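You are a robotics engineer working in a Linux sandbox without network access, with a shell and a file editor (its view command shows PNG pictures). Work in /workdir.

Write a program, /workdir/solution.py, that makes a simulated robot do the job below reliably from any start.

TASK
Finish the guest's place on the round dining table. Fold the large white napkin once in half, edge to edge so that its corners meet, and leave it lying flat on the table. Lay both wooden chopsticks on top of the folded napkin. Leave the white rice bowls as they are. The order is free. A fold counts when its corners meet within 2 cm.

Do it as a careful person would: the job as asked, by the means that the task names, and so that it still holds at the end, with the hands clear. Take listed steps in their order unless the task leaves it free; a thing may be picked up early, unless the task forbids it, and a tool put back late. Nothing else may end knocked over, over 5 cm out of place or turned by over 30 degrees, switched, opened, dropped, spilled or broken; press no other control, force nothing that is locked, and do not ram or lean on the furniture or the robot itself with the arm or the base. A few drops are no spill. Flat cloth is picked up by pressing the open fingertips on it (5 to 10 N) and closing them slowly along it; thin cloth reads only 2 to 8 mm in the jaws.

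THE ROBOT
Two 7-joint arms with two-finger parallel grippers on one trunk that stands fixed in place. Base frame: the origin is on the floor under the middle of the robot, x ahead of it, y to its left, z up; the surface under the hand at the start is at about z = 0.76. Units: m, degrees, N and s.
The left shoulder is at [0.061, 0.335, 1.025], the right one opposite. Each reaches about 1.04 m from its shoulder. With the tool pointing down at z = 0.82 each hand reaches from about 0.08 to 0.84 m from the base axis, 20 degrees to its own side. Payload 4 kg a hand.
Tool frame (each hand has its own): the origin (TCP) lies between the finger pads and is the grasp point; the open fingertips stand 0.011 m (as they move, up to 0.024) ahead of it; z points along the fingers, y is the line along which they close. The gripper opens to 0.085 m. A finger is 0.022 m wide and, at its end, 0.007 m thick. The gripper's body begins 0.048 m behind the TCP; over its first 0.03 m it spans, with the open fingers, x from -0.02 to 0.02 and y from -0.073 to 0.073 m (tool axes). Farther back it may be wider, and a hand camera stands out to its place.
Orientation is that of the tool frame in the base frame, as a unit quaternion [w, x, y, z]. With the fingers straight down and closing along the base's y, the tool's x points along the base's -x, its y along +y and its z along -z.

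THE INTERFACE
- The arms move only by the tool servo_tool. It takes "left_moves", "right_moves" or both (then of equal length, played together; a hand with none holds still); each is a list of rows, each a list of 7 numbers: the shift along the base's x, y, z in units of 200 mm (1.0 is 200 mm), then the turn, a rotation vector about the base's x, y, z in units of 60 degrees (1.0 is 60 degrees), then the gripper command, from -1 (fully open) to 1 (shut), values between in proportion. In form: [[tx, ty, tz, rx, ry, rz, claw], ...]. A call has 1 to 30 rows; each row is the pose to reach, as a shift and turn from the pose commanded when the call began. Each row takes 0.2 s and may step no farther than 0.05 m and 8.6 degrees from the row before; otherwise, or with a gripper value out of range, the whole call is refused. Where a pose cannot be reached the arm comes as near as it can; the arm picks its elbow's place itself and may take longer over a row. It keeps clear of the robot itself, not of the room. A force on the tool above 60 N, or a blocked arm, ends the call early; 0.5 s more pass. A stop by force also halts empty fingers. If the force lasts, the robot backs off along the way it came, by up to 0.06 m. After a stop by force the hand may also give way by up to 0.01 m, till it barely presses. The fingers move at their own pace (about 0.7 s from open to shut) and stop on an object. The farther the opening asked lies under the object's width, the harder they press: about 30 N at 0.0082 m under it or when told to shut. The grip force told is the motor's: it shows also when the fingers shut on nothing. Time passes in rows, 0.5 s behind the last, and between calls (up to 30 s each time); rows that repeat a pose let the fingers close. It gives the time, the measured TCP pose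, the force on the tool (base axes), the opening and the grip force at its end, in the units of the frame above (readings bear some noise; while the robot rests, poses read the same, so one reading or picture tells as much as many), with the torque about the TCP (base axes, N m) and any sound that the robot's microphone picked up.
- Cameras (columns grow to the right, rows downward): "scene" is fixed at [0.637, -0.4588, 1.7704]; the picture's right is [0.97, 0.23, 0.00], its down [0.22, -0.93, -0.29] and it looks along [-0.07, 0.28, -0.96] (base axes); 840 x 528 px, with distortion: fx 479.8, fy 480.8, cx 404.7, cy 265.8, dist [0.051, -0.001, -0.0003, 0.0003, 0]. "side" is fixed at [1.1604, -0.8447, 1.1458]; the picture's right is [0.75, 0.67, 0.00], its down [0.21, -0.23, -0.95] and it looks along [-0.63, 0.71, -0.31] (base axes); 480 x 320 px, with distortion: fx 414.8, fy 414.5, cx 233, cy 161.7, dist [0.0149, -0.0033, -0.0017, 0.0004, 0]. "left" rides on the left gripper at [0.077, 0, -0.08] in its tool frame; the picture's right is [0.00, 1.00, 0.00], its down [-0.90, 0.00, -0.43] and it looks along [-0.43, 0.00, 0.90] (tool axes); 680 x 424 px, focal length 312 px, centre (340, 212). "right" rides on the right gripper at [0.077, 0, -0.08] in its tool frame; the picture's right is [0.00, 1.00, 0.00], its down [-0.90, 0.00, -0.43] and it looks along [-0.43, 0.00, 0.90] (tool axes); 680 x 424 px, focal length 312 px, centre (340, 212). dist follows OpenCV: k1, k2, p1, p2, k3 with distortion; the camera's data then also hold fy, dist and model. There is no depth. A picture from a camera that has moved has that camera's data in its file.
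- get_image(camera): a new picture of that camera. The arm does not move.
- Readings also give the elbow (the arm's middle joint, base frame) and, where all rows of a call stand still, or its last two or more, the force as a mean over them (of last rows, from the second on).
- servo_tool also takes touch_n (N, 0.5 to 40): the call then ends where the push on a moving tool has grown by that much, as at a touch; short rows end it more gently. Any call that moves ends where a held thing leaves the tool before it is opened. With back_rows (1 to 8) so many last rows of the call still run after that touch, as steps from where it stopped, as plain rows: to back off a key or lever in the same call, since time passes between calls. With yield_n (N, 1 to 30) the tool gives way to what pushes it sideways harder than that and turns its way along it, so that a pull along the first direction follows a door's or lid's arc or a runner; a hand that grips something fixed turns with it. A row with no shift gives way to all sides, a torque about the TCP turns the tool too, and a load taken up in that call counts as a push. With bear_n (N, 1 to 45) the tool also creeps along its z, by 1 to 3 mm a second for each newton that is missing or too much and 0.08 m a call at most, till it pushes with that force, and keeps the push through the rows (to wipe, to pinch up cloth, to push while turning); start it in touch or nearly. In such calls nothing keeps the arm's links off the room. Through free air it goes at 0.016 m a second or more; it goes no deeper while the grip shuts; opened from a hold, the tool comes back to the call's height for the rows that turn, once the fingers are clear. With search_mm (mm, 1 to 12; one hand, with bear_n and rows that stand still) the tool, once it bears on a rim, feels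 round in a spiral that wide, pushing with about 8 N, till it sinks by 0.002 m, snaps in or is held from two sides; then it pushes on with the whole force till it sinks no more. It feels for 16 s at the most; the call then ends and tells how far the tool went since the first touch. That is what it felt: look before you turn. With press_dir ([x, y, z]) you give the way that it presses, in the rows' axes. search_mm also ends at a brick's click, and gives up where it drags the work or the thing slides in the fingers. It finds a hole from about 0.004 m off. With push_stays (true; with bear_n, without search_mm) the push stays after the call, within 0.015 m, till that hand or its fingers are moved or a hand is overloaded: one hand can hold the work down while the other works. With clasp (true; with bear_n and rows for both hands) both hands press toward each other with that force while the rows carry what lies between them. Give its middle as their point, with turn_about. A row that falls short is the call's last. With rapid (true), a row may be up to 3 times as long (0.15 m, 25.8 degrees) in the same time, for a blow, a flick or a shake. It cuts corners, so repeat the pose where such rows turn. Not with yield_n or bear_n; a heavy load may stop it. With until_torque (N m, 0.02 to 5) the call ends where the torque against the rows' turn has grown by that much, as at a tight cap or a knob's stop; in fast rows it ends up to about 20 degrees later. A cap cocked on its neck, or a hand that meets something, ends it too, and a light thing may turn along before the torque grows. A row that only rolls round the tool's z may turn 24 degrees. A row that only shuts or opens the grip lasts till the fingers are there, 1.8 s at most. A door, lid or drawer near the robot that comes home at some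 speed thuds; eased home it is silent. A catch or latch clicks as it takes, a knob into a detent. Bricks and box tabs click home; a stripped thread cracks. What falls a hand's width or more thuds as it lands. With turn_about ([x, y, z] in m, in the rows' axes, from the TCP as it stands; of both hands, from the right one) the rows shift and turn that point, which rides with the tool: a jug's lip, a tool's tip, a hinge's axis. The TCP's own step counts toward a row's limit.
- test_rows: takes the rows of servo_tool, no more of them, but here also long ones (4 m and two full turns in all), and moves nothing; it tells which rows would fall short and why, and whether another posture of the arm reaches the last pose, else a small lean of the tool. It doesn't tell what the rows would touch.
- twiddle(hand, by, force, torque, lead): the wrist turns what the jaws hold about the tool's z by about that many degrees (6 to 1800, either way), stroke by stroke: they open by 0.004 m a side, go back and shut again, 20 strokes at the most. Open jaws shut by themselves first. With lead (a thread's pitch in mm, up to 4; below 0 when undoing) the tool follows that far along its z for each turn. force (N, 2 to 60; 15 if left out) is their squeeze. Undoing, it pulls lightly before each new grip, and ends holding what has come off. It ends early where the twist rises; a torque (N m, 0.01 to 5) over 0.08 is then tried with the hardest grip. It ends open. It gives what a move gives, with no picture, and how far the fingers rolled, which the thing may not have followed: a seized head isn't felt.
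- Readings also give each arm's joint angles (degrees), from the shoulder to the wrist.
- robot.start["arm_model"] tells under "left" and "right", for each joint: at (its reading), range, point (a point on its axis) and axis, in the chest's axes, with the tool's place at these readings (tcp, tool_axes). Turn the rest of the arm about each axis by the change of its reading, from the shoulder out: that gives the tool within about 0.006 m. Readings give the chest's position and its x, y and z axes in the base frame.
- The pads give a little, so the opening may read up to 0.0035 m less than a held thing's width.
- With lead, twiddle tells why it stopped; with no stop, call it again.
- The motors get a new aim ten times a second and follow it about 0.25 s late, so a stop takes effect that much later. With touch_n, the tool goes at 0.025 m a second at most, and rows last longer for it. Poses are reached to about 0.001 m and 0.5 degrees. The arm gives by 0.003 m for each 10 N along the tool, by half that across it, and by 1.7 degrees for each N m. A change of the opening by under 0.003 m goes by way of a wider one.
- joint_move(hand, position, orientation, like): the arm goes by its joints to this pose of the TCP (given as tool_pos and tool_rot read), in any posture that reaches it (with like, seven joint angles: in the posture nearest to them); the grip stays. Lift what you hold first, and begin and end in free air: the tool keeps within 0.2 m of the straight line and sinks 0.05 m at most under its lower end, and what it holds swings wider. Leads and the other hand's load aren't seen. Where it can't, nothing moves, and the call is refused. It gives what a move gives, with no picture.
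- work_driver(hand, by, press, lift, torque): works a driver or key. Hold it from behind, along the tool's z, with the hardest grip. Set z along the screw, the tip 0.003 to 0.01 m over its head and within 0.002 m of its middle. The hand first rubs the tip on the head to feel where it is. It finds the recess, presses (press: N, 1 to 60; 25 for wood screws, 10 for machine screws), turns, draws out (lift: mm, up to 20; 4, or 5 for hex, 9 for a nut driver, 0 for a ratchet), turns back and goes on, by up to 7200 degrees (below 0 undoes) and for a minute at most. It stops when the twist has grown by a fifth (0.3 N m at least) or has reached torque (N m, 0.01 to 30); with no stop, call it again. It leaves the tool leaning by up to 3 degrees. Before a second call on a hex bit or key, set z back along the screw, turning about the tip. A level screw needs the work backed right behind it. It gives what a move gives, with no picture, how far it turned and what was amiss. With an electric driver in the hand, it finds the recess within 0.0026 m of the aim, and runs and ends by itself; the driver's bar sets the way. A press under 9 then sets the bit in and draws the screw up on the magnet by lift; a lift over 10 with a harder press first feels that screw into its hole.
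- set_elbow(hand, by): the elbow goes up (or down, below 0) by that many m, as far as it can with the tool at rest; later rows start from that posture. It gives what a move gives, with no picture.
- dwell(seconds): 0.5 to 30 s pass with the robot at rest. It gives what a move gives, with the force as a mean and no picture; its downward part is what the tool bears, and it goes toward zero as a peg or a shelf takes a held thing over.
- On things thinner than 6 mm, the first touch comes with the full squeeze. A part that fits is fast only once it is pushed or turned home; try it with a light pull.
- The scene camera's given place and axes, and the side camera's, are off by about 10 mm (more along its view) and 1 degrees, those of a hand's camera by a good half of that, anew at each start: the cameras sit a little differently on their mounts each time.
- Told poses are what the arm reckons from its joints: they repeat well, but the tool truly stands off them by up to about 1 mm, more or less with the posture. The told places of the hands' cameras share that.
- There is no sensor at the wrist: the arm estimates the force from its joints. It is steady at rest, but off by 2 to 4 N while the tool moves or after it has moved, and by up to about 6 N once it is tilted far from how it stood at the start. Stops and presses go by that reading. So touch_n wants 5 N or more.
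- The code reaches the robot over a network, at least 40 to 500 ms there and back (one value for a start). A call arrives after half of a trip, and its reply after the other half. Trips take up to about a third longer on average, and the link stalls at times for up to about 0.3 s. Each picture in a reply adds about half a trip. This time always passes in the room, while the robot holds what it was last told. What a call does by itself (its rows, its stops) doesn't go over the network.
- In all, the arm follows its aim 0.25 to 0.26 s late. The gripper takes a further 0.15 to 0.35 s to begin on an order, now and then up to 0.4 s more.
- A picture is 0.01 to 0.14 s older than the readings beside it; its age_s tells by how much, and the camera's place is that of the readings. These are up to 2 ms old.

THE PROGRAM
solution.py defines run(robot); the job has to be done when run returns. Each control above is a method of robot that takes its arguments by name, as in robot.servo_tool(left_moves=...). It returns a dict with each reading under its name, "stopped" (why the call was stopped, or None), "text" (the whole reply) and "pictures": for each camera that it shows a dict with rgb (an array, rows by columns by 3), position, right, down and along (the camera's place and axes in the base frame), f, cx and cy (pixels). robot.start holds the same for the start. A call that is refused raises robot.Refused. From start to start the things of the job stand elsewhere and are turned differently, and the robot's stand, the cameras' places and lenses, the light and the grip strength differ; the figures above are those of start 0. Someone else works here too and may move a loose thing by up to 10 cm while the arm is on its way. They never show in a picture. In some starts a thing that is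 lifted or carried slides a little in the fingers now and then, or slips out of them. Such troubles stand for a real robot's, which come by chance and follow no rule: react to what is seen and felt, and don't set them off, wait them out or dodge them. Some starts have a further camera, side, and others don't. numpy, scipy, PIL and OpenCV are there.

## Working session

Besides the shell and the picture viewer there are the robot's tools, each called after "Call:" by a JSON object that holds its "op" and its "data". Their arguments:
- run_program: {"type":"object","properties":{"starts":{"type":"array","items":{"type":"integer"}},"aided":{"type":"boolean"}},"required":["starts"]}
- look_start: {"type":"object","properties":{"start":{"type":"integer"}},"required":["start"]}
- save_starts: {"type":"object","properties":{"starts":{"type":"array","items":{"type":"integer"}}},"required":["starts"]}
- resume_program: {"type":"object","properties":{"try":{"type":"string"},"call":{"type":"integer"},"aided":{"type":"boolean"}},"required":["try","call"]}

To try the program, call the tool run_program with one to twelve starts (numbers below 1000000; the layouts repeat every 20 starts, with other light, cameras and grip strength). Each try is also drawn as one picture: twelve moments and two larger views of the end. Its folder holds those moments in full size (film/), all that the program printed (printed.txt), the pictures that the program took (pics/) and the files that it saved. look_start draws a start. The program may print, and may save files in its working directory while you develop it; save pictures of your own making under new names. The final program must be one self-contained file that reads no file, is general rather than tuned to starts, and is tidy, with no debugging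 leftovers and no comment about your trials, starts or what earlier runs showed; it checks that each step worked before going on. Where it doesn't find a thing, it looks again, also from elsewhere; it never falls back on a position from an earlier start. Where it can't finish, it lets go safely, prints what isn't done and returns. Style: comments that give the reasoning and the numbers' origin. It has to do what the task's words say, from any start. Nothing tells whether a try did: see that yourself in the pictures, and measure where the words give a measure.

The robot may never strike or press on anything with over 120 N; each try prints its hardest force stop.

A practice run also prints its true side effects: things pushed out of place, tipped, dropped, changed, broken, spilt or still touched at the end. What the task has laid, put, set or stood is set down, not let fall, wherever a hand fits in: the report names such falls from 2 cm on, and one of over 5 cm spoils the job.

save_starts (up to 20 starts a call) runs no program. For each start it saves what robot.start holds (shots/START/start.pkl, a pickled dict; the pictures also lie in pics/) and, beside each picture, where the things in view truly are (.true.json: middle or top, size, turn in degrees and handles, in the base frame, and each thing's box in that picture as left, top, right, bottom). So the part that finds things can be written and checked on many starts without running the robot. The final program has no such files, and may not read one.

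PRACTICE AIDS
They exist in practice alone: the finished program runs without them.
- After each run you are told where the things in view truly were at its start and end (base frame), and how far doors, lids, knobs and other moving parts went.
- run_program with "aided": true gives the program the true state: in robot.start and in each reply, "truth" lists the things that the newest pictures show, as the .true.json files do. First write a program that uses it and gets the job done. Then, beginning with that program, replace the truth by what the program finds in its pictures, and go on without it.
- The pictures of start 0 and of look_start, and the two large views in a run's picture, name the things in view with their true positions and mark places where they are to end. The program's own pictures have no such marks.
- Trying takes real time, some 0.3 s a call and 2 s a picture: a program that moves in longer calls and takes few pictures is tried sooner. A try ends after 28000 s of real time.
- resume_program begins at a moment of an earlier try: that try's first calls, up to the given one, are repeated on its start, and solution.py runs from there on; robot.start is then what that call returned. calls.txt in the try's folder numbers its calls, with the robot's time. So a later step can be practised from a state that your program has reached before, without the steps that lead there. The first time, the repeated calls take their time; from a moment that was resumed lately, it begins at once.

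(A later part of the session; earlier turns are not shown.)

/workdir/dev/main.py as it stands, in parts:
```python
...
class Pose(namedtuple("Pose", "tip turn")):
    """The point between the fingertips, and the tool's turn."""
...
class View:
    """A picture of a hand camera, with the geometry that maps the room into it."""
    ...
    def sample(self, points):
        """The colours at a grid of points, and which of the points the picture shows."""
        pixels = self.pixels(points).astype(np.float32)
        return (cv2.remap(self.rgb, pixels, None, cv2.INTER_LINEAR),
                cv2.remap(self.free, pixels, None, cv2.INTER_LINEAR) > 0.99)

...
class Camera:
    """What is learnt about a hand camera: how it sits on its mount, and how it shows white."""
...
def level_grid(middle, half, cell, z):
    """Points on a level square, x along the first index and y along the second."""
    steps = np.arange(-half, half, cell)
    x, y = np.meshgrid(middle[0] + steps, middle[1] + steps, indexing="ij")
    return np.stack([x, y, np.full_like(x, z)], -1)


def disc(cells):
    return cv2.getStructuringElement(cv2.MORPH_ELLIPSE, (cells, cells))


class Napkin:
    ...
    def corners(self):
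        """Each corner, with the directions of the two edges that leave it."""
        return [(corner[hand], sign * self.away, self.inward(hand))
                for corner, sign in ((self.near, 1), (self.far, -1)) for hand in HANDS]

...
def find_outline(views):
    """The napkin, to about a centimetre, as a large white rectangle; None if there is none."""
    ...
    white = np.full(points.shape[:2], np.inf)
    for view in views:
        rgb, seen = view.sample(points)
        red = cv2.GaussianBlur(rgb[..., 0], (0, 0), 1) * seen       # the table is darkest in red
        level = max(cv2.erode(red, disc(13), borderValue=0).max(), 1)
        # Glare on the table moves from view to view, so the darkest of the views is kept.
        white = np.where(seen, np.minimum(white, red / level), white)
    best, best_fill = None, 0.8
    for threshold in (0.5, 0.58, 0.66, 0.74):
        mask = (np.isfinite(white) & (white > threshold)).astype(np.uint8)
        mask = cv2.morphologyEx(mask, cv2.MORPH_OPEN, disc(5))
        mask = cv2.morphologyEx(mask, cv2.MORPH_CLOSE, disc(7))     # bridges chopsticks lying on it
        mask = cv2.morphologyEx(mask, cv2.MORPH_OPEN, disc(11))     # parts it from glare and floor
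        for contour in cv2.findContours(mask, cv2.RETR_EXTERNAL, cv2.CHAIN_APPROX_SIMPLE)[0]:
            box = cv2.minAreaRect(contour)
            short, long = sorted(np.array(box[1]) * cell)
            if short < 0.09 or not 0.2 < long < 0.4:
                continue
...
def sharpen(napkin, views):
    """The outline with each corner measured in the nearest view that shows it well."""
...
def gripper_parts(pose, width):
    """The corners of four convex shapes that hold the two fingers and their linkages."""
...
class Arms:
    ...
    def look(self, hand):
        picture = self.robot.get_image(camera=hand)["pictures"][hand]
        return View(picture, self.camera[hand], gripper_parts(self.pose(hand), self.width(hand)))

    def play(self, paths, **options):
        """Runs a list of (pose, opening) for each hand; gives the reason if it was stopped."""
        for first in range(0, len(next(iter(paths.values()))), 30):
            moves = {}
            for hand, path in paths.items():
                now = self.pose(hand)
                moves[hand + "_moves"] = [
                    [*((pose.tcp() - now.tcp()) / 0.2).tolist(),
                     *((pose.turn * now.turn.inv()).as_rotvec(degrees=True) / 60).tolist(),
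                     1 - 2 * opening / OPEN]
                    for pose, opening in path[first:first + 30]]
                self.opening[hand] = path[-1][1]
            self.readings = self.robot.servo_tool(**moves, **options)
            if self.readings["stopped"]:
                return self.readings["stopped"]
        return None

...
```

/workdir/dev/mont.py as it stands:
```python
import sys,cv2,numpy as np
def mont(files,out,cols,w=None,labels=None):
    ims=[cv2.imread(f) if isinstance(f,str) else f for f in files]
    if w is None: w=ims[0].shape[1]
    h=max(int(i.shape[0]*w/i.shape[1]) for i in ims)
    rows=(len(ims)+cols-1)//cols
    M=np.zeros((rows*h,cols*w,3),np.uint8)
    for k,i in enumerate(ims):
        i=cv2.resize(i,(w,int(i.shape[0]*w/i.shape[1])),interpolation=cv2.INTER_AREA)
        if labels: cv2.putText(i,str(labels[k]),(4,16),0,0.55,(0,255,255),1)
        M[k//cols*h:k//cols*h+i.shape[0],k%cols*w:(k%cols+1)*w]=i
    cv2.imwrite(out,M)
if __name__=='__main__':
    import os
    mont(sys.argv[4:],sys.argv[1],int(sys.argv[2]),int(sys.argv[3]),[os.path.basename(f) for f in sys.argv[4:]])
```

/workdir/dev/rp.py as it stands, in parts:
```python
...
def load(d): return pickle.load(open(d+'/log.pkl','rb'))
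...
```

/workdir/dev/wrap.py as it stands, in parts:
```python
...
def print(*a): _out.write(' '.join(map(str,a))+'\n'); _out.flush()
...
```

View /workdir/runs/019_start206/film.png

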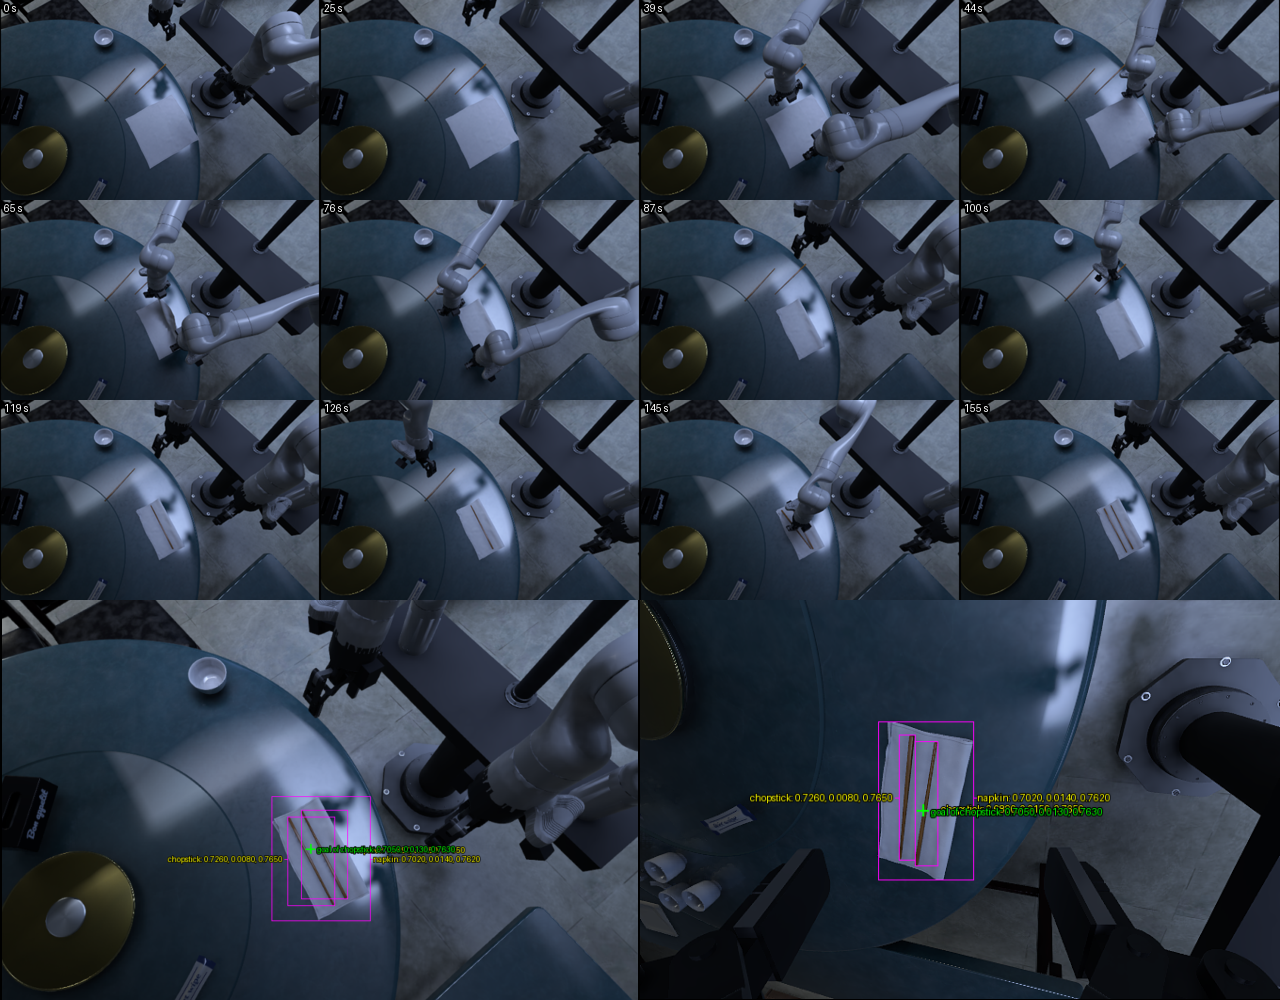

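Call:
{"op": "run_program", "data": {"starts": [48212,731213,9214,560215,33216,902217,77218,415219,250372,618534,12857,999999]}}

```text
start 48212: the program ran to its end; ended at 130 s after 76 calls; force stops 0; side effects: none; picture: runs/020_start48212/film.png
truly, at the start (base frame, m): napkin middle [0.645, -0.024, 0.76], its own corners [[0.808, 0.09, 0.761], [0.531, 0.131, 0.763], [0.486, -0.138, 0.761], [0.765, -0.18, 0.761]], 96% lying open; dining table top [0.67, -0.1, 0.76], turned 180.0 degrees; chopstick middle [0.612, -0.334, 0.763], turned 0.0 degrees; chopstick middle [0.597, -0.438, 0.763], turned -33.0 degrees; rice bowl middle [0.59, -0.605, 0.789], turned 180.0 degrees
truly, at the end (base frame, m): napkin middle [0.654, -0.035, 0.762], its own corners [[0.75, 0.087, 0.761], [0.746, 0.088, 0.764], [0.693, -0.182, 0.769], [0.7, -0.18, 0.761]], 49% lying open; dining table top [0.67, -0.1, 0.76], turned 180.0 degrees; chopstick middle [0.64, -0.036, 0.765], turned -100.0 degrees; chopstick middle [0.676, -0.043, 0.765], turned -100.0 degrees
Done: the napkin is folded and both chopsticks lie on it.

start 731213: the program ran to its end; ended at 147 s after 77 calls; force stops 0; side effects: none; picture: runs/020_start731213/film.png
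truly, at the start (base frame, m): napkin middle [0.645, 0.026, 0.76], its own corners [[0.808, 0.14, 0.761], [0.531, 0.181, 0.763], [0.486, -0.088, 0.761], [0.765, -0.13, 0.761]], 96% lying open; dining table top [0.67, -0.05, 0.76], turned 180.0 degrees; chopstick middle [0.526, -0.398, 0.763], turned 171.0 degrees; chopstick middle [0.532, -0.245, 0.763], turned -2.0 degrees; rice bowl middle [0.59, -0.598, 0.789], turned 180.0 degrees
truly, at the end (base frame, m): napkin middle [0.655, 0.024, 0.762], its own corners [[0.744, 0.148, 0.761], [0.744, 0.154, 0.761], [0.707, -0.121, 0.768], [0.701, -0.12, 0.761]], 50% lying open; dining table top [0.67, -0.05, 0.76], turned 180.0 degrees; chopstick middle [0.679, 0.02, 0.765], turned 83.0 degrees; chopstick middle [0.641, 0.025, 0.765], turned -98.0 degrees
Done: the napkin is folded and both chopsticks lie on it.

start 9214: the program ran to its end; ended at 141 s after 83 calls; force stops 0; side effects: none; picture: runs/020_start9214/film.png
truly, at the start (base frame, m): napkin middle [0.645, 0.026, 0.76], its own corners [[0.808, 0.14, 0.761], [0.531, 0.181, 0.763], [0.486, -0.088, 0.761], [0.765, -0.13, 0.761]], 96% lying open; dining table top [0.67, -0.05, 0.76], turned 180.0 degrees; chopstick middle [0.638, -0.34, 0.763], turned 176.0 degrees; chopstick middle [0.537, -0.235, 0.763], turned 174.0 degrees; rice bowl middle [0.644, -0.43, 0.789], turned 180.0 degrees
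truly, at the end (base frame, m): napkin middle [0.654, 0.022, 0.762], its own corners [[0.743, 0.147, 0.761], [0.746, 0.148, 0.761], [0.7, -0.124, 0.768], [0.698, -0.121, 0.761]], 50% lying open; dining table top [0.67, -0.05, 0.76], turned 180.0 degrees; chopstick middle [0.68, 0.019, 0.765], turned 80.0 degrees; chopstick middle [0.641, 0.024, 0.765], turned 80.0 degrees
Done: the napkin is folded and both chopsticks lie on it.

start 560215: the program ran to its end; ended at 148 s after 77 calls; force stops 0; side effects: none; picture: runs/020_start560215/film.png
truly, at the start (base frame, m): napkin middle [0.695, 0.026, 0.76], its own corners [[0.858, 0.14, 0.761], [0.581, 0.181, 0.763], [0.536, -0.088, 0.761], [0.815, -0.13, 0.761]], 96% lying open; dining table top [0.72, -0.05, 0.76], turned 180.0 degrees; chopstick middle [0.603, -0.39, 0.763], turned 5.0 degrees; chopstick middle [0.673, -0.269, 0.763], turned -170.0 degrees; rice bowl middle [0.64, -0.537, 0.789], turned 180.0 degrees
truly, at the end (base frame, m): napkin middle [0.708, 0.014, 0.762], its own corners [[0.802, 0.136, 0.761], [0.807, 0.134, 0.765], [0.748, -0.134, 0.768], [0.75, -0.13, 0.761]], 50% lying open; dining table top [0.72, -0.05, 0.76], turned 180.0 degrees; chopstick middle [0.732, 0.007, 0.765], turned -102.0 degrees; chopstick middle [0.696, 0.015, 0.765], turned 78.0 degrees
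Done: the napkin is folded and both chopsticks lie on it.

start 33216: the program ran to its end; ended at 131 s after 75 calls; force stops 0; side effects: none; picture: runs/020_start33216/film.png
truly, at the start (base frame, m): napkin middle [0.645, 0.026, 0.76], its own corners [[0.808, 0.14, 0.761], [0.531, 0.181, 0.763], [0.486, -0.088, 0.761], [0.765, -0.13, 0.761]], 96% lying open; dining table top [0.67, -0.05, 0.76], turned 180.0 degrees; chopstick middle [0.551, -0.373, 0.763], turned -172.0 degrees; chopstick middle [0.57, -0.233, 0.763], turned -21.0 degrees; rice bowl middle [0.59, -0.513, 0.789], turned 180.0 degrees
truly, at the end (base frame, m): napkin middle [0.656, 0.021, 0.762], its own corners [[0.745, 0.145, 0.761], [0.748, 0.147, 0.761], [0.703, -0.125, 0.769], [0.701, -0.122, 0.761]], 50% lying open; dining table top [0.67, -0.05, 0.76], turned 180.0 degrees; chopstick middle [0.68, 0.016, 0.765], turned 81.0 degrees; chopstick middle [0.642, 0.016, 0.765], turned -99.0 degrees
Done: the napkin is folded and both chopsticks lie on it.

start 902217: the program ran to its end; ended at 132 s after 78 calls; force stops 0; side effects: none; picture: runs/020_start902217/film.png
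truly, at the start (base frame, m): napkin middle [0.645, -0.024, 0.76], its own corners [[0.808, 0.09, 0.761], [0.531, 0.131, 0.763], [0.486, -0.138, 0.761], [0.765, -0.18, 0.761]], 96% lying open; dining table top [0.67, -0.1, 0.76], turned 180.0 degrees; chopstick middle [0.474, -0.412, 0.763], turned 91.0 degrees; chopstick middle [0.708, -0.494, 0.763], turned -85.0 degrees; rice bowl middle [0.59, -0.607, 0.789], turned 180.0 degrees
truly, at the end (base frame, m): napkin middle [0.657, -0.026, 0.762], its own corners [[0.744, 0.098, 0.761], [0.744, 0.104, 0.761], [0.712, -0.17, 0.768], [0.705, -0.169, 0.761]], 51% lying open; dining table top [0.67, -0.1, 0.76], turned 180.0 degrees; chopstick middle [0.681, -0.03, 0.765], turned 82.0 degrees; chopstick middle [0.646, -0.024, 0.765], turned -97.0 degrees
Done: the napkin is folded and both chopsticks lie on it.

start 77218: the program ran to its end; ended at 129 s after 74 calls; force stops 0; side effects: none; picture: runs/020_start77218/film.png
truly, at the start (base frame, m): napkin middle [0.645, 0.026, 0.76], its own corners [[0.808, 0.14, 0.761], [0.531, 0.181, 0.763], [0.486, -0.088, 0.761], [0.765, -0.13, 0.761]], 96% lying open; dining table top [0.67, -0.05, 0.76], turned 180.0 degrees; chopstick middle [0.587, -0.247, 0.763], turned 165.0 degrees; chopstick middle [0.578, -0.19, 0.763], turned 180.0 degrees; rice bowl middle [0.638, -0.43, 0.789], turned 180.0 degrees
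truly, at the end (base frame, m): napkin middle [0.656, 0.023, 0.762], its own corners [[0.744, 0.147, 0.761], [0.746, 0.152, 0.761], [0.708, -0.122, 0.767], [0.702, -0.12, 0.761]], 50% lying open; dining table top [0.67, -0.05, 0.76], turned 180.0 degrees; chopstick middle [0.682, 0.019, 0.765], turned 82.0 degrees; chopstick middle [0.645, 0.025, 0.765], turned 82.0 degrees; rice bowl middle [0.638, -0.43, 0.789], turned 180.0 degrees
Done: the napkin is folded and both chopsticks lie on it.

start 415219: the program ran to its end; ended at 126 s after 74 calls; force stops 0; side effects: none; picture: runs/020_start415219/film.png
truly, at the start (base frame, m): napkin middle [0.645, 0.026, 0.76], its own corners [[0.808, 0.14, 0.761], [0.531, 0.181, 0.763], [0.486, -0.088, 0.761], [0.765, -0.13, 0.761]], 96% lying open; dining table top [0.67, -0.05, 0.76], turned -180.0 degrees; chopstick middle [0.493, -0.395, 0.763], turned -78.0 degrees; chopstick middle [0.57, -0.193, 0.763], turned -16.0 degrees; rice bowl middle [0.652, -0.43, 0.789], turned -180.0 degrees
truly, at the end (base frame, m): napkin middle [0.657, 0.014, 0.762], its own corners [[0.751, 0.138, 0.761], [0.755, 0.137, 0.765], [0.699, -0.133, 0.768], [0.698, -0.129, 0.761]], 50% lying open; dining table top [0.67, -0.05, 0.76], turned -180.0 degrees; chopstick middle [0.682, 0.011, 0.765], turned -101.0 degrees; chopstick middle [0.645, 0.015, 0.765], turned -102.0 degrees; rice bowl middle [0.652, -0.43, 0.789], turned -180.0 degrees
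Done: the napkin is folded and both chopsticks lie on it.

start 250372: the program ran to its end; ended at 152 s after 76 calls; force stops 0; side effects: none; picture: runs/020_start250372/film.png
truly, at the start (base frame, m): napkin middle [0.645, -0.024, 0.76], its own corners [[0.808, 0.09, 0.761], [0.531, 0.131, 0.763], [0.486, -0.138, 0.761], [0.765, -0.18, 0.761]], 96% lying open; dining table top [0.67, -0.1, 0.76], turned -180.0 degrees; chopstick middle [0.612, -0.334, 0.763], turned 0.0 degrees; chopstick middle [0.597, -0.438, 0.763], turned -33.0 degrees; rice bowl middle [0.59, -0.605, 0.789], turned -180.0 degrees
truly, at the end (base frame, m): napkin middle [0.654, -0.034, 0.762], its own corners [[0.748, 0.088, 0.761], [0.75, 0.088, 0.764], [0.694, -0.182, 0.768], [0.697, -0.178, 0.761]], 49% lying open; dining table top [0.67, -0.1, 0.76], turned -180.0 degrees; chopstick middle [0.641, -0.033, 0.765], turned -102.0 degrees; chopstick middle [0.677, -0.042, 0.765], turned -102.0 degrees
Done: the napkin is folded and both chopsticks lie on it.

start 618534: the program ran to its end; ended at 146 s after 75 calls; force stops 0; side effects: none; picture: runs/020_start618534/film.png
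truly, at the start (base frame, m): napkin middle [0.645, 0.026, 0.76], its own corners [[0.808, 0.14, 0.761], [0.531, 0.181, 0.763], [0.486, -0.088, 0.761], [0.765, -0.13, 0.761]], 96% lying open; dining table top [0.67, -0.05, 0.76], turned 180.0 degrees; chopstick middle [0.638, -0.34, 0.763], turned 176.0 degrees; chopstick middle [0.537, -0.235, 0.763], turned 174.0 degrees; rice bowl middle [0.644, -0.43, 0.789], turned 180.0 degrees
truly, at the end (base frame, m): napkin middle [0.657, 0.016, 0.762], its own corners [[0.75, 0.139, 0.761], [0.75, 0.138, 0.765], [0.697, -0.131, 0.769], [0.701, -0.128, 0.761]], 49% lying open; dining table top [0.67, -0.05, 0.76], turned 180.0 degrees; chopstick middle [0.679, 0.009, 0.765], turned 79.0 degrees; chopstick middle [0.642, 0.017, 0.765], turned 79.0 degrees; rice bowl middle [0.644, -0.43, 0.789], turned 180.0 degrees
Done: the napkin is folded and both chopsticks lie on it.

start 12857: the program ran to its end; ended at 132 s after 76 calls; force stops 0; side effects: none; picture: runs/020_start12857/film.png
truly, at the start (base frame, m): napkin middle [0.645, -0.024, 0.76], its own corners [[0.808, 0.09, 0.761], [0.531, 0.131, 0.763], [0.486, -0.138, 0.761], [0.765, -0.18, 0.761]], 96% lying open; dining table top [0.67, -0.1, 0.76], turned -180.0 degrees; chopstick middle [0.474, -0.412, 0.763], turned 91.0 degrees; chopstick middle [0.708, -0.494, 0.763], turned -85.0 degrees; rice bowl middle [0.59, -0.607, 0.789], turned -180.0 degrees
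truly, at the end (base frame, m): napkin middle [0.656, -0.027, 0.762], its own corners [[0.745, 0.098, 0.761], [0.747, 0.1, 0.761], [0.708, -0.171, 0.767], [0.702, -0.17, 0.761]], 50% lying open; dining table top [0.67, -0.1, 0.76], turned -180.0 degrees; chopstick middle [0.646, -0.027, 0.765], turned 82.0 degrees; chopstick middle [0.682, -0.032, 0.765], turned -98.0 degrees
Done: the napkin is folded and both chopsticks lie on it.

start 999999: the program ran to its end; ended at 124 s after 74 calls; force stops 0; side effects: none; picture: runs/020_start999999/film.png
truly, at the start (base frame, m): napkin middle [0.645, 0.026, 0.76], its own corners [[0.808, 0.14, 0.761], [0.531, 0.181, 0.763], [0.486, -0.088, 0.761], [0.765, -0.13, 0.761]], 96% lying open; dining table top [0.67, -0.05, 0.76], turned 180.0 degrees; chopstick middle [0.493, -0.395, 0.763], turned -78.0 degrees; chopstick middle [0.57, -0.193, 0.763], turned -16.0 degrees; rice bowl middle [0.652, -0.43, 0.789], turned 180.0 degrees
truly, at the end (base frame, m): napkin middle [0.653, 0.024, 0.762], its own corners [[0.744, 0.146, 0.761], [0.744, 0.153, 0.765], [0.701, -0.123, 0.768], [0.698, -0.12, 0.761]], 50% lying open; dining table top [0.67, -0.05, 0.76], turned 180.0 degrees; chopstick middle [0.677, 0.017, 0.765], turned -99.0 degrees; chopstick middle [0.64, 0.024, 0.765], turned -100.0 degrees; rice bowl middle [0.652, -0.43, 0.789], turned 180.0 degrees
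Done: the napkin is folded and both chopsticks lie on it.
```

```bash
cd /workdir; paste <(cut -d' ' -f1,2,4 runs/020_start9214/calls.txt) <(cut -d' ' -f1,2,4 runs/020_start618534/calls.txt) | column -t | awk '{print}' | sed 's/servo_tool/mv/g; s/get_image/IMG/g' | tr -s ' ' | paste - - - | head -40; ls runs/020_start9214/pics | grep png | tr '\n' ' '
```

```text
000_left.png 000_right.png 000_scene.png 000_side.png 006_left.png 007_right.png 009_left.png 010_right.png 013_left.png 014_right.png 016_left.png 017_right.png 019_left.png 021_right.png 029_left.png 030_right.png 048_left.png 049_right.png 052_right.png 054_right.png 056_right.png 071_left.png 072_right.png 074_right.png 077_right.png 079_right.png 094_left.png 095_right.png 097_left.png 098_right.png 100_left.png 101_right.png bash: column: command not found
```

```bash
cd /workdir; for s in 9214 618534; do awk '{printf "%s%s:%d ", ($4=="get_image"?"I":"m"),$1,$2}' runs/020_start$s/calls.txt; echo; echo; done; ls runs/020_start618534/pics | grep png | tr '\n' ' '
```

```text
m1:12 m2:17 m3:18 I4:19 I5:19 m6:22 I7:23 I8:23 m9:25 I10:25 I11:25 m12:27 I13:27 I14:28 m15:30 I16:30 I17:30 m18:32 m19:33 m20:35 m21:44 m22:45 m23:47 I24:47 I25:48 m26:49 m27:50 m28:51 m29:53 m30:54 m31:55 m32:58 m33:59 m34:61 m35:65 m36:66 m37:68 m38:71 I39:71 I40:71 m41:75 I42:75 m43:76 I44:76 m45:78 I46:78 m47:80 m48:83 m49:85 m50:86 m51:87 m52:93 m53:95 m54:97 m55:99 m56:101 I57:102 I58:102 m59:104 I60:104 m61:107 I62:108 m63:110 I64:110 m65:112 m66:115 m67:116 m68:117 m69:119 m70:125 m71:127 m72:129 m73:130 m74:132 m75:135 I76:135 I77:135 m78:138 I79:138 I80:138 m81:140 I82:140 I83:140 

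m1:12 m2:25 m3:27 I4:27 I5:27 m6:31 I7:31 I8:32 m9:34 I10:34 I11:34 m12:36 I13:37 I14:37 m15:39 I16:40 I17:40 m18:42 m19:43 m20:45 m21:49 m22:50 m23:53 I24:53 I25:54 m26:55 m27:57 m28:58 m29:59 m30:61 m31:62 m32:65 m33:66 m34:68 m35:72 m36:73 m37:75 m38:78 I39:78 I40:79 m41:82 I42:82 m43:85 I44:85 m45:87 m46:91 m47:92 m48:94 m49:96 m50:102 m51:104 m52:105 m53:108 m54:110 I55:110 I56:110 m57:113 I58:113 m59:116 I60:116 m61:119 I62:119 m63:121 m64:124 m65:125 m66:126 m67:128 m68:135 m69:136 m70:139 m71:140 m72:142 m73:144 I74:145 I75:145 

000_left.png 000_right.png 000_scene.png 000_side.png 006_left.png 007_right.png 010_left.png 011_right.png 013_left.png 014_right.png 017_left.png 018_right.png 020_left.png 021_right.png 030_left.png 031_right.png 049_left.png 051_right.png 053_right.png 056_right.png 070_left.png 071_right.png 073_right.png 076_right.png 078_right.png 093_left.png 094_right.png 
```

```bash
cd /workdir; python3 - <<'E'
from PIL import Image
d='runs/020_start9214/pics/'
fs=['094_left','095_right','097_left','098_right','100_left','101_right']
im=Image.new('RGB',(680*2,424*3))
for i,f in enumerate(fs): im.paste(Image.open(d+f+'.png'),((i%2)*680,(i//2)*424))
im.save('dev/look9214.png')
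E
cat runs/020_start9214/pics/094_left.json | head -c 900; cat dev/rp.py | head -40
```

```text
{"position": [0.5236, 0.2272, 1.1912], "right": [0.9656, -0.0008, 0.2599], "down": [-0.1123, -0.9031, 0.4147], "along": [0.2343, -0.4296, -0.8721], "f": 311.6, "cx": 340.0, "cy": 212.0, "age_s": 0.021}import pickle,sys,cv2,numpy as np
from mont import mont
def load(d): return pickle.load(open(d+'/log.pkl','rb'))
def pic(log,n):
    name,kw,r,fn=log[n-1]; return r['pictures'][kw['camera']]
def show(d,ns,out='m1.png',cols=3,w=600,box=None):
    st,log=load(d); ims=[]
    for n in ns:
        i=pic(log,n)['rgb'][...,::-1]
        if box: i=i[box[1]:box[1]+box[3],box[0]:box[0]+box[2]]
        i=np.ascontiguousarray(i); ims.append(cv2.convertScaleAbs(i,alpha=235/np.percentile(i,99.5)))
    mont(ims,out,cols,w,[f'{d[-8:]} {n}' for n in ns])
if __name__=='__main__': show('../runs/'+sys.argv[1],[int(a) for a in sys.argv[2:]])
def view(log,n,cams,M):
    last=[r for name,kw,r,fn in log[:n] if name!='get_image'][-1]; h=log[n-1][1]['camera']
    class R: start=last
    A=M.Arms(R)
    return M.View(pic(log,n),cams[h],M.gripper_parts(A.pose(h),A.width(h)))
class Replay:
    """plays a log back to the program, as long as the kinds of calls match"""
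    class Refused(Exception): pass
    class End(BaseException): pass
    def __init__(s,d,stop=10**6): s.start,s.log=load(d); s.i=0; s.stop=stop
    def __getattr__(s,name):
        def call(**kw):
            if s.i>=min(len(s.log),s.stop) or s.log[s.i][0]!=name or s.log[s.i][1].get('camera')!=kw.get('camera'): raise s.End(s.i)
            s.i+=1; return s.log[s.i-1][2]
        return call
```

View /workdir/dev/look9214.png

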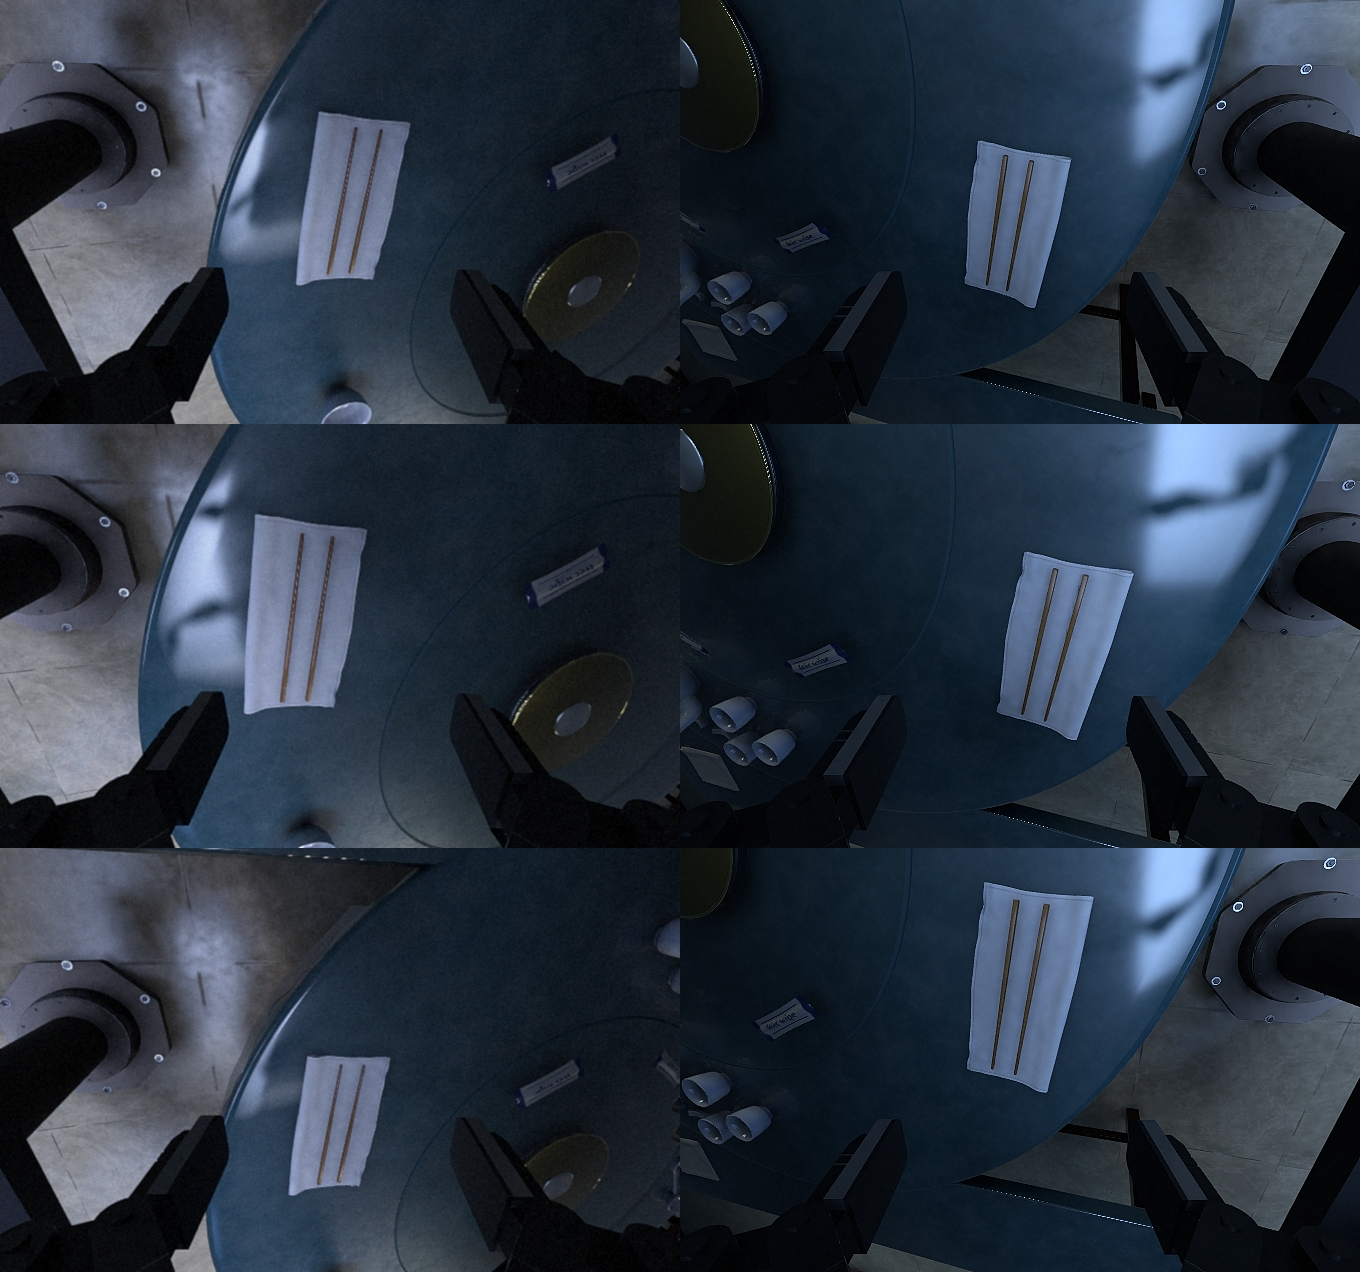

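```bash
cd /workdir/dev; cat > outl.py <<'E'
import json,glob,sys,cv2,numpy as np, importlib
from PIL import Image
from scipy.spatial.transform import Rotation as Rot
def fview(M,p):
    j=json.load(open(p[:-4]+'.json')); j['rgb']=np.array(Image.open(p).convert('RGB'))
    A=np.array([j['right'],j['down'],j['along']]); C=np.array([[0,1,0],[-.9,0,-.43],[-.43,0,.9]]); C/=np.linalg.norm(C,axis=1)[:,None]
    turn=Rot.from_matrix(A.T@C); tcp=np.array(j['position'])-turn.apply([.077,0,-.08])
    return M.View(j,M.Camera(),M.gripper_parts(M.Pose(tcp+M.TIP*turn.apply(M.UP),turn),0.085))
if __name__=='__main__':
    import main as M
    d='../runs/020_start9214/pics/'
    rows=[]
    for a,b in (('094_left','095_right'),('097_left','098_right'),('100_left','101_right')):
        views=[fview(M,d+x+'.png') for x in (a,b)]
        print(M.find_outline(views) is not None)
        points=M.level_grid((0.65,0),0.45,.003,M.CLOTH); white=np.full(points.shape[:2],np.inf)
        for view in views:
            rgb,seen=view.sample(points); red=cv2.GaussianBlur(rgb[...,0],(0,0),1)*seen
            level=cv2.erode(red,M.disc(13),borderValue=0).max(); print(level,np.median(red[145:160,130:180]))
            white=np.where(seen,np.minimum(white,red/level),white)
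        rows.append(np.hstack([np.clip(np.nan_to_num(white,posinf=0),0,1)*255]+[(np.isfinite(white)&(white>t))*255 for t in (.42,.5,.58)]))
    cv2.imwrite('m1.png',np.vstack(rows))
E
python3 outl.py
```

```text
True
139.26025 107.73976
149.93661 81.389366
False
156.11197 111.43469
157.20085 87.79489
True
137.44069 107.98836
154.0347 84.67828[ WARN:0@0.880] global loadsave.cpp:1063 imwrite_ Unsupported depth image for selected encoder is fallbacked to CV_8U.
```

View /workdir/dev/m1.png

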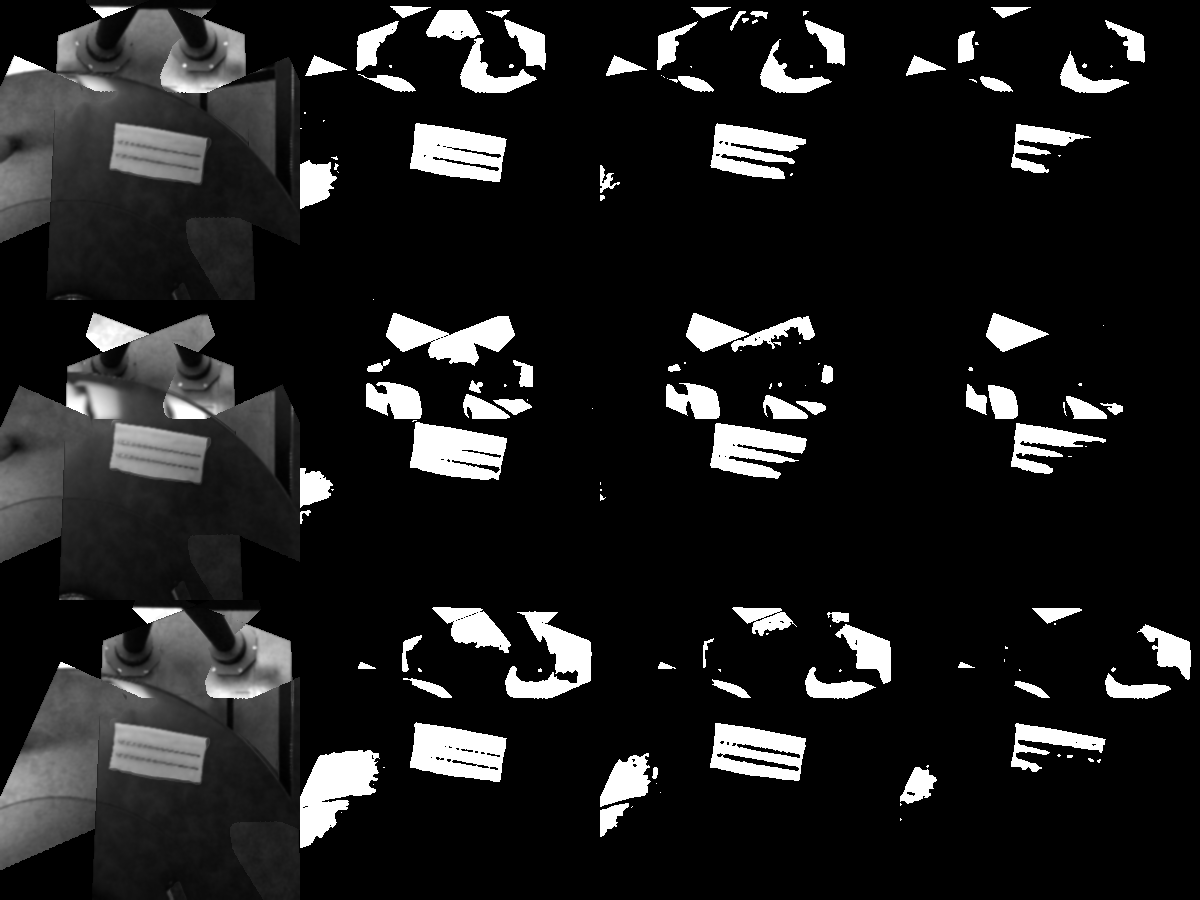

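```bash
cd /workdir/dev; cp main.py main_v5.py; python3 - <<'E'
s=open('main.py').read()
a='''    for threshold in (0.5, 0.58, 0.66, 0.74):
'''
b='''    for threshold in np.arange(0.26, 0.75, 0.08):                   # glare may outshine the cloth
'''
assert s.count(a)==1; open('main.py','w').write(s.replace(a,b))
E
cat > outl2.py <<'E'
import glob,json,numpy as np,main as N,main_v5 as O,sys
from outl import fview
from multiprocessing import Pool
def job(d):
    ps=sorted(glob.glob(d+'/pics/*.png')); ps=[p for p in ps if p.endswith(('left.png','right.png')) and '/000_' not in p]; out=[]
    for a,b in zip(ps,ps[1:]):
        if not(a.endswith('left.png') and b.endswith('right.png')): continue
        pa=json.load(open(a[:-4]+'.json'))['position']; pb=json.load(open(b[:-4]+'.json'))['position']
        if min(pa[2],pb[2])<1.15 or abs(pa[0]-pb[0])>.03: continue
        V=[fview(N,p) for p in (a,b)]; o=O.find_outline(V); n=N.find_outline(V)
        C=lambda x:np.array([c[0] for c in x.corners()])
        if o and n: out.append((a,'both',np.abs(C(o)-C(n)).max(),np.abs(C(O.sharpen(o,V))-C(N.sharpen(n,V))).max(),min(n.depth.values()),n.width))
        else: out.append((a,'old' if o else 'new' if n else 'none',0,0,min(n.depth.values()) if n else 0,n.width if n else 0))
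    return out
if __name__=='__main__':
    ds=[d for r in sys.argv[1:] for d in glob.glob(f'../runs/{r}_start*')]
    R=sum(Pool(4).map(job,ds),[])
    from collections import Counter; print(Counter(r[1] for r in R))
    print(np.percentile([r[2] for r in R],[50,90,99,100]),np.percentile([r[3] for r in R],[50,90,99,100]))
    for r in R:
        if r[1]!='both' or r[2]>.015 or r[3]>.004: print(r[0][8:],r[1],np.round(r[2:],3))
E
nproc; time python3 outl2.py 009 010 011 012 015 016 017 018 019 020
```

```text
2
Counter({'both': 469, 'none': 6, 'new': 1})
[0.         0.00478661 0.01025669 0.02486522] [0.00000000e+00 3.96925692e-05 3.22114632e-04 3.03582631e-02]
010_start3/pics/009_left.png none [0 0 0 0]
015_start1/pics/127_left.png both [0.001 0.03  0.29  0.28 ]
015_start4/pics/103_left.png both [0.019 0.    0.155 0.305]
015_start3/pics/079_left.png none [0 0 0 0]
015_start3/pics/082_left.png none [0 0 0 0]
015_start3/pics/086_left.png none [0 0 0 0]
015_start3/pics/089_left.png none [0 0 0 0]
015_start3/pics/093_left.png none [0 0 0 0]
020_start9214/pics/071_left.png both [0.025 0.    0.15  0.284]
020_start9214/pics/094_left.png both [0.021 0.    0.146 0.278]
020_start9214/pics/097_left.png new [0.    0.    0.144 0.279]
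real	0m41.325s
user	1m17.942s
sys	0m2.486s
```

```bash
cd /workdir/dev; cp main.py ../solution.py; sed -n 168,200p ../solution.py
```

```text
class Stick(namedtuple("Stick", "middle along length")):
    """A chopstick, or the part of one that a picture shows."""

    def points(self):
        return self.middle + np.outer(np.linspace(-0.5, 0.5, 21), self.along) * self.length

    def distance_to(self, points):
        offset = (points - self.middle) * [1, 1, 0]
        along = np.clip(offset @ self.along, -self.length / 2, self.length / 2)
        return np.linalg.norm(offset - along[..., None] * self.along, axis=-1)

    def in_line_with(self, other):
        """Whether the other lies on this one's line, to within a stick's thickness."""
        return abs((other.points() - self.middle) @ np.cross(UP, self.along)).max() < 2 * STICK_RADIUS

    def facing(self, direction):
        return self._replace(along=self.along if self.along @ direction > 0 else -self.along)

    def is_whole(self):
        return self.length > 0.88 * STICK_LENGTH

    def lies_on(self, napkin):
        """Whole and lengthwise on the folded napkin, with no end more than 15 mm beyond it."""
        return (self.is_whole() and napkin.covers(self.points(), 0.015).all()
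                and abs(self.along @ napkin.away) < 0.2)

    def grip_turn(self):
        """Fingers down and closing across the stick."""
        return about(UP, heading(self.along)) * DOWN


def find_outline(views):
```

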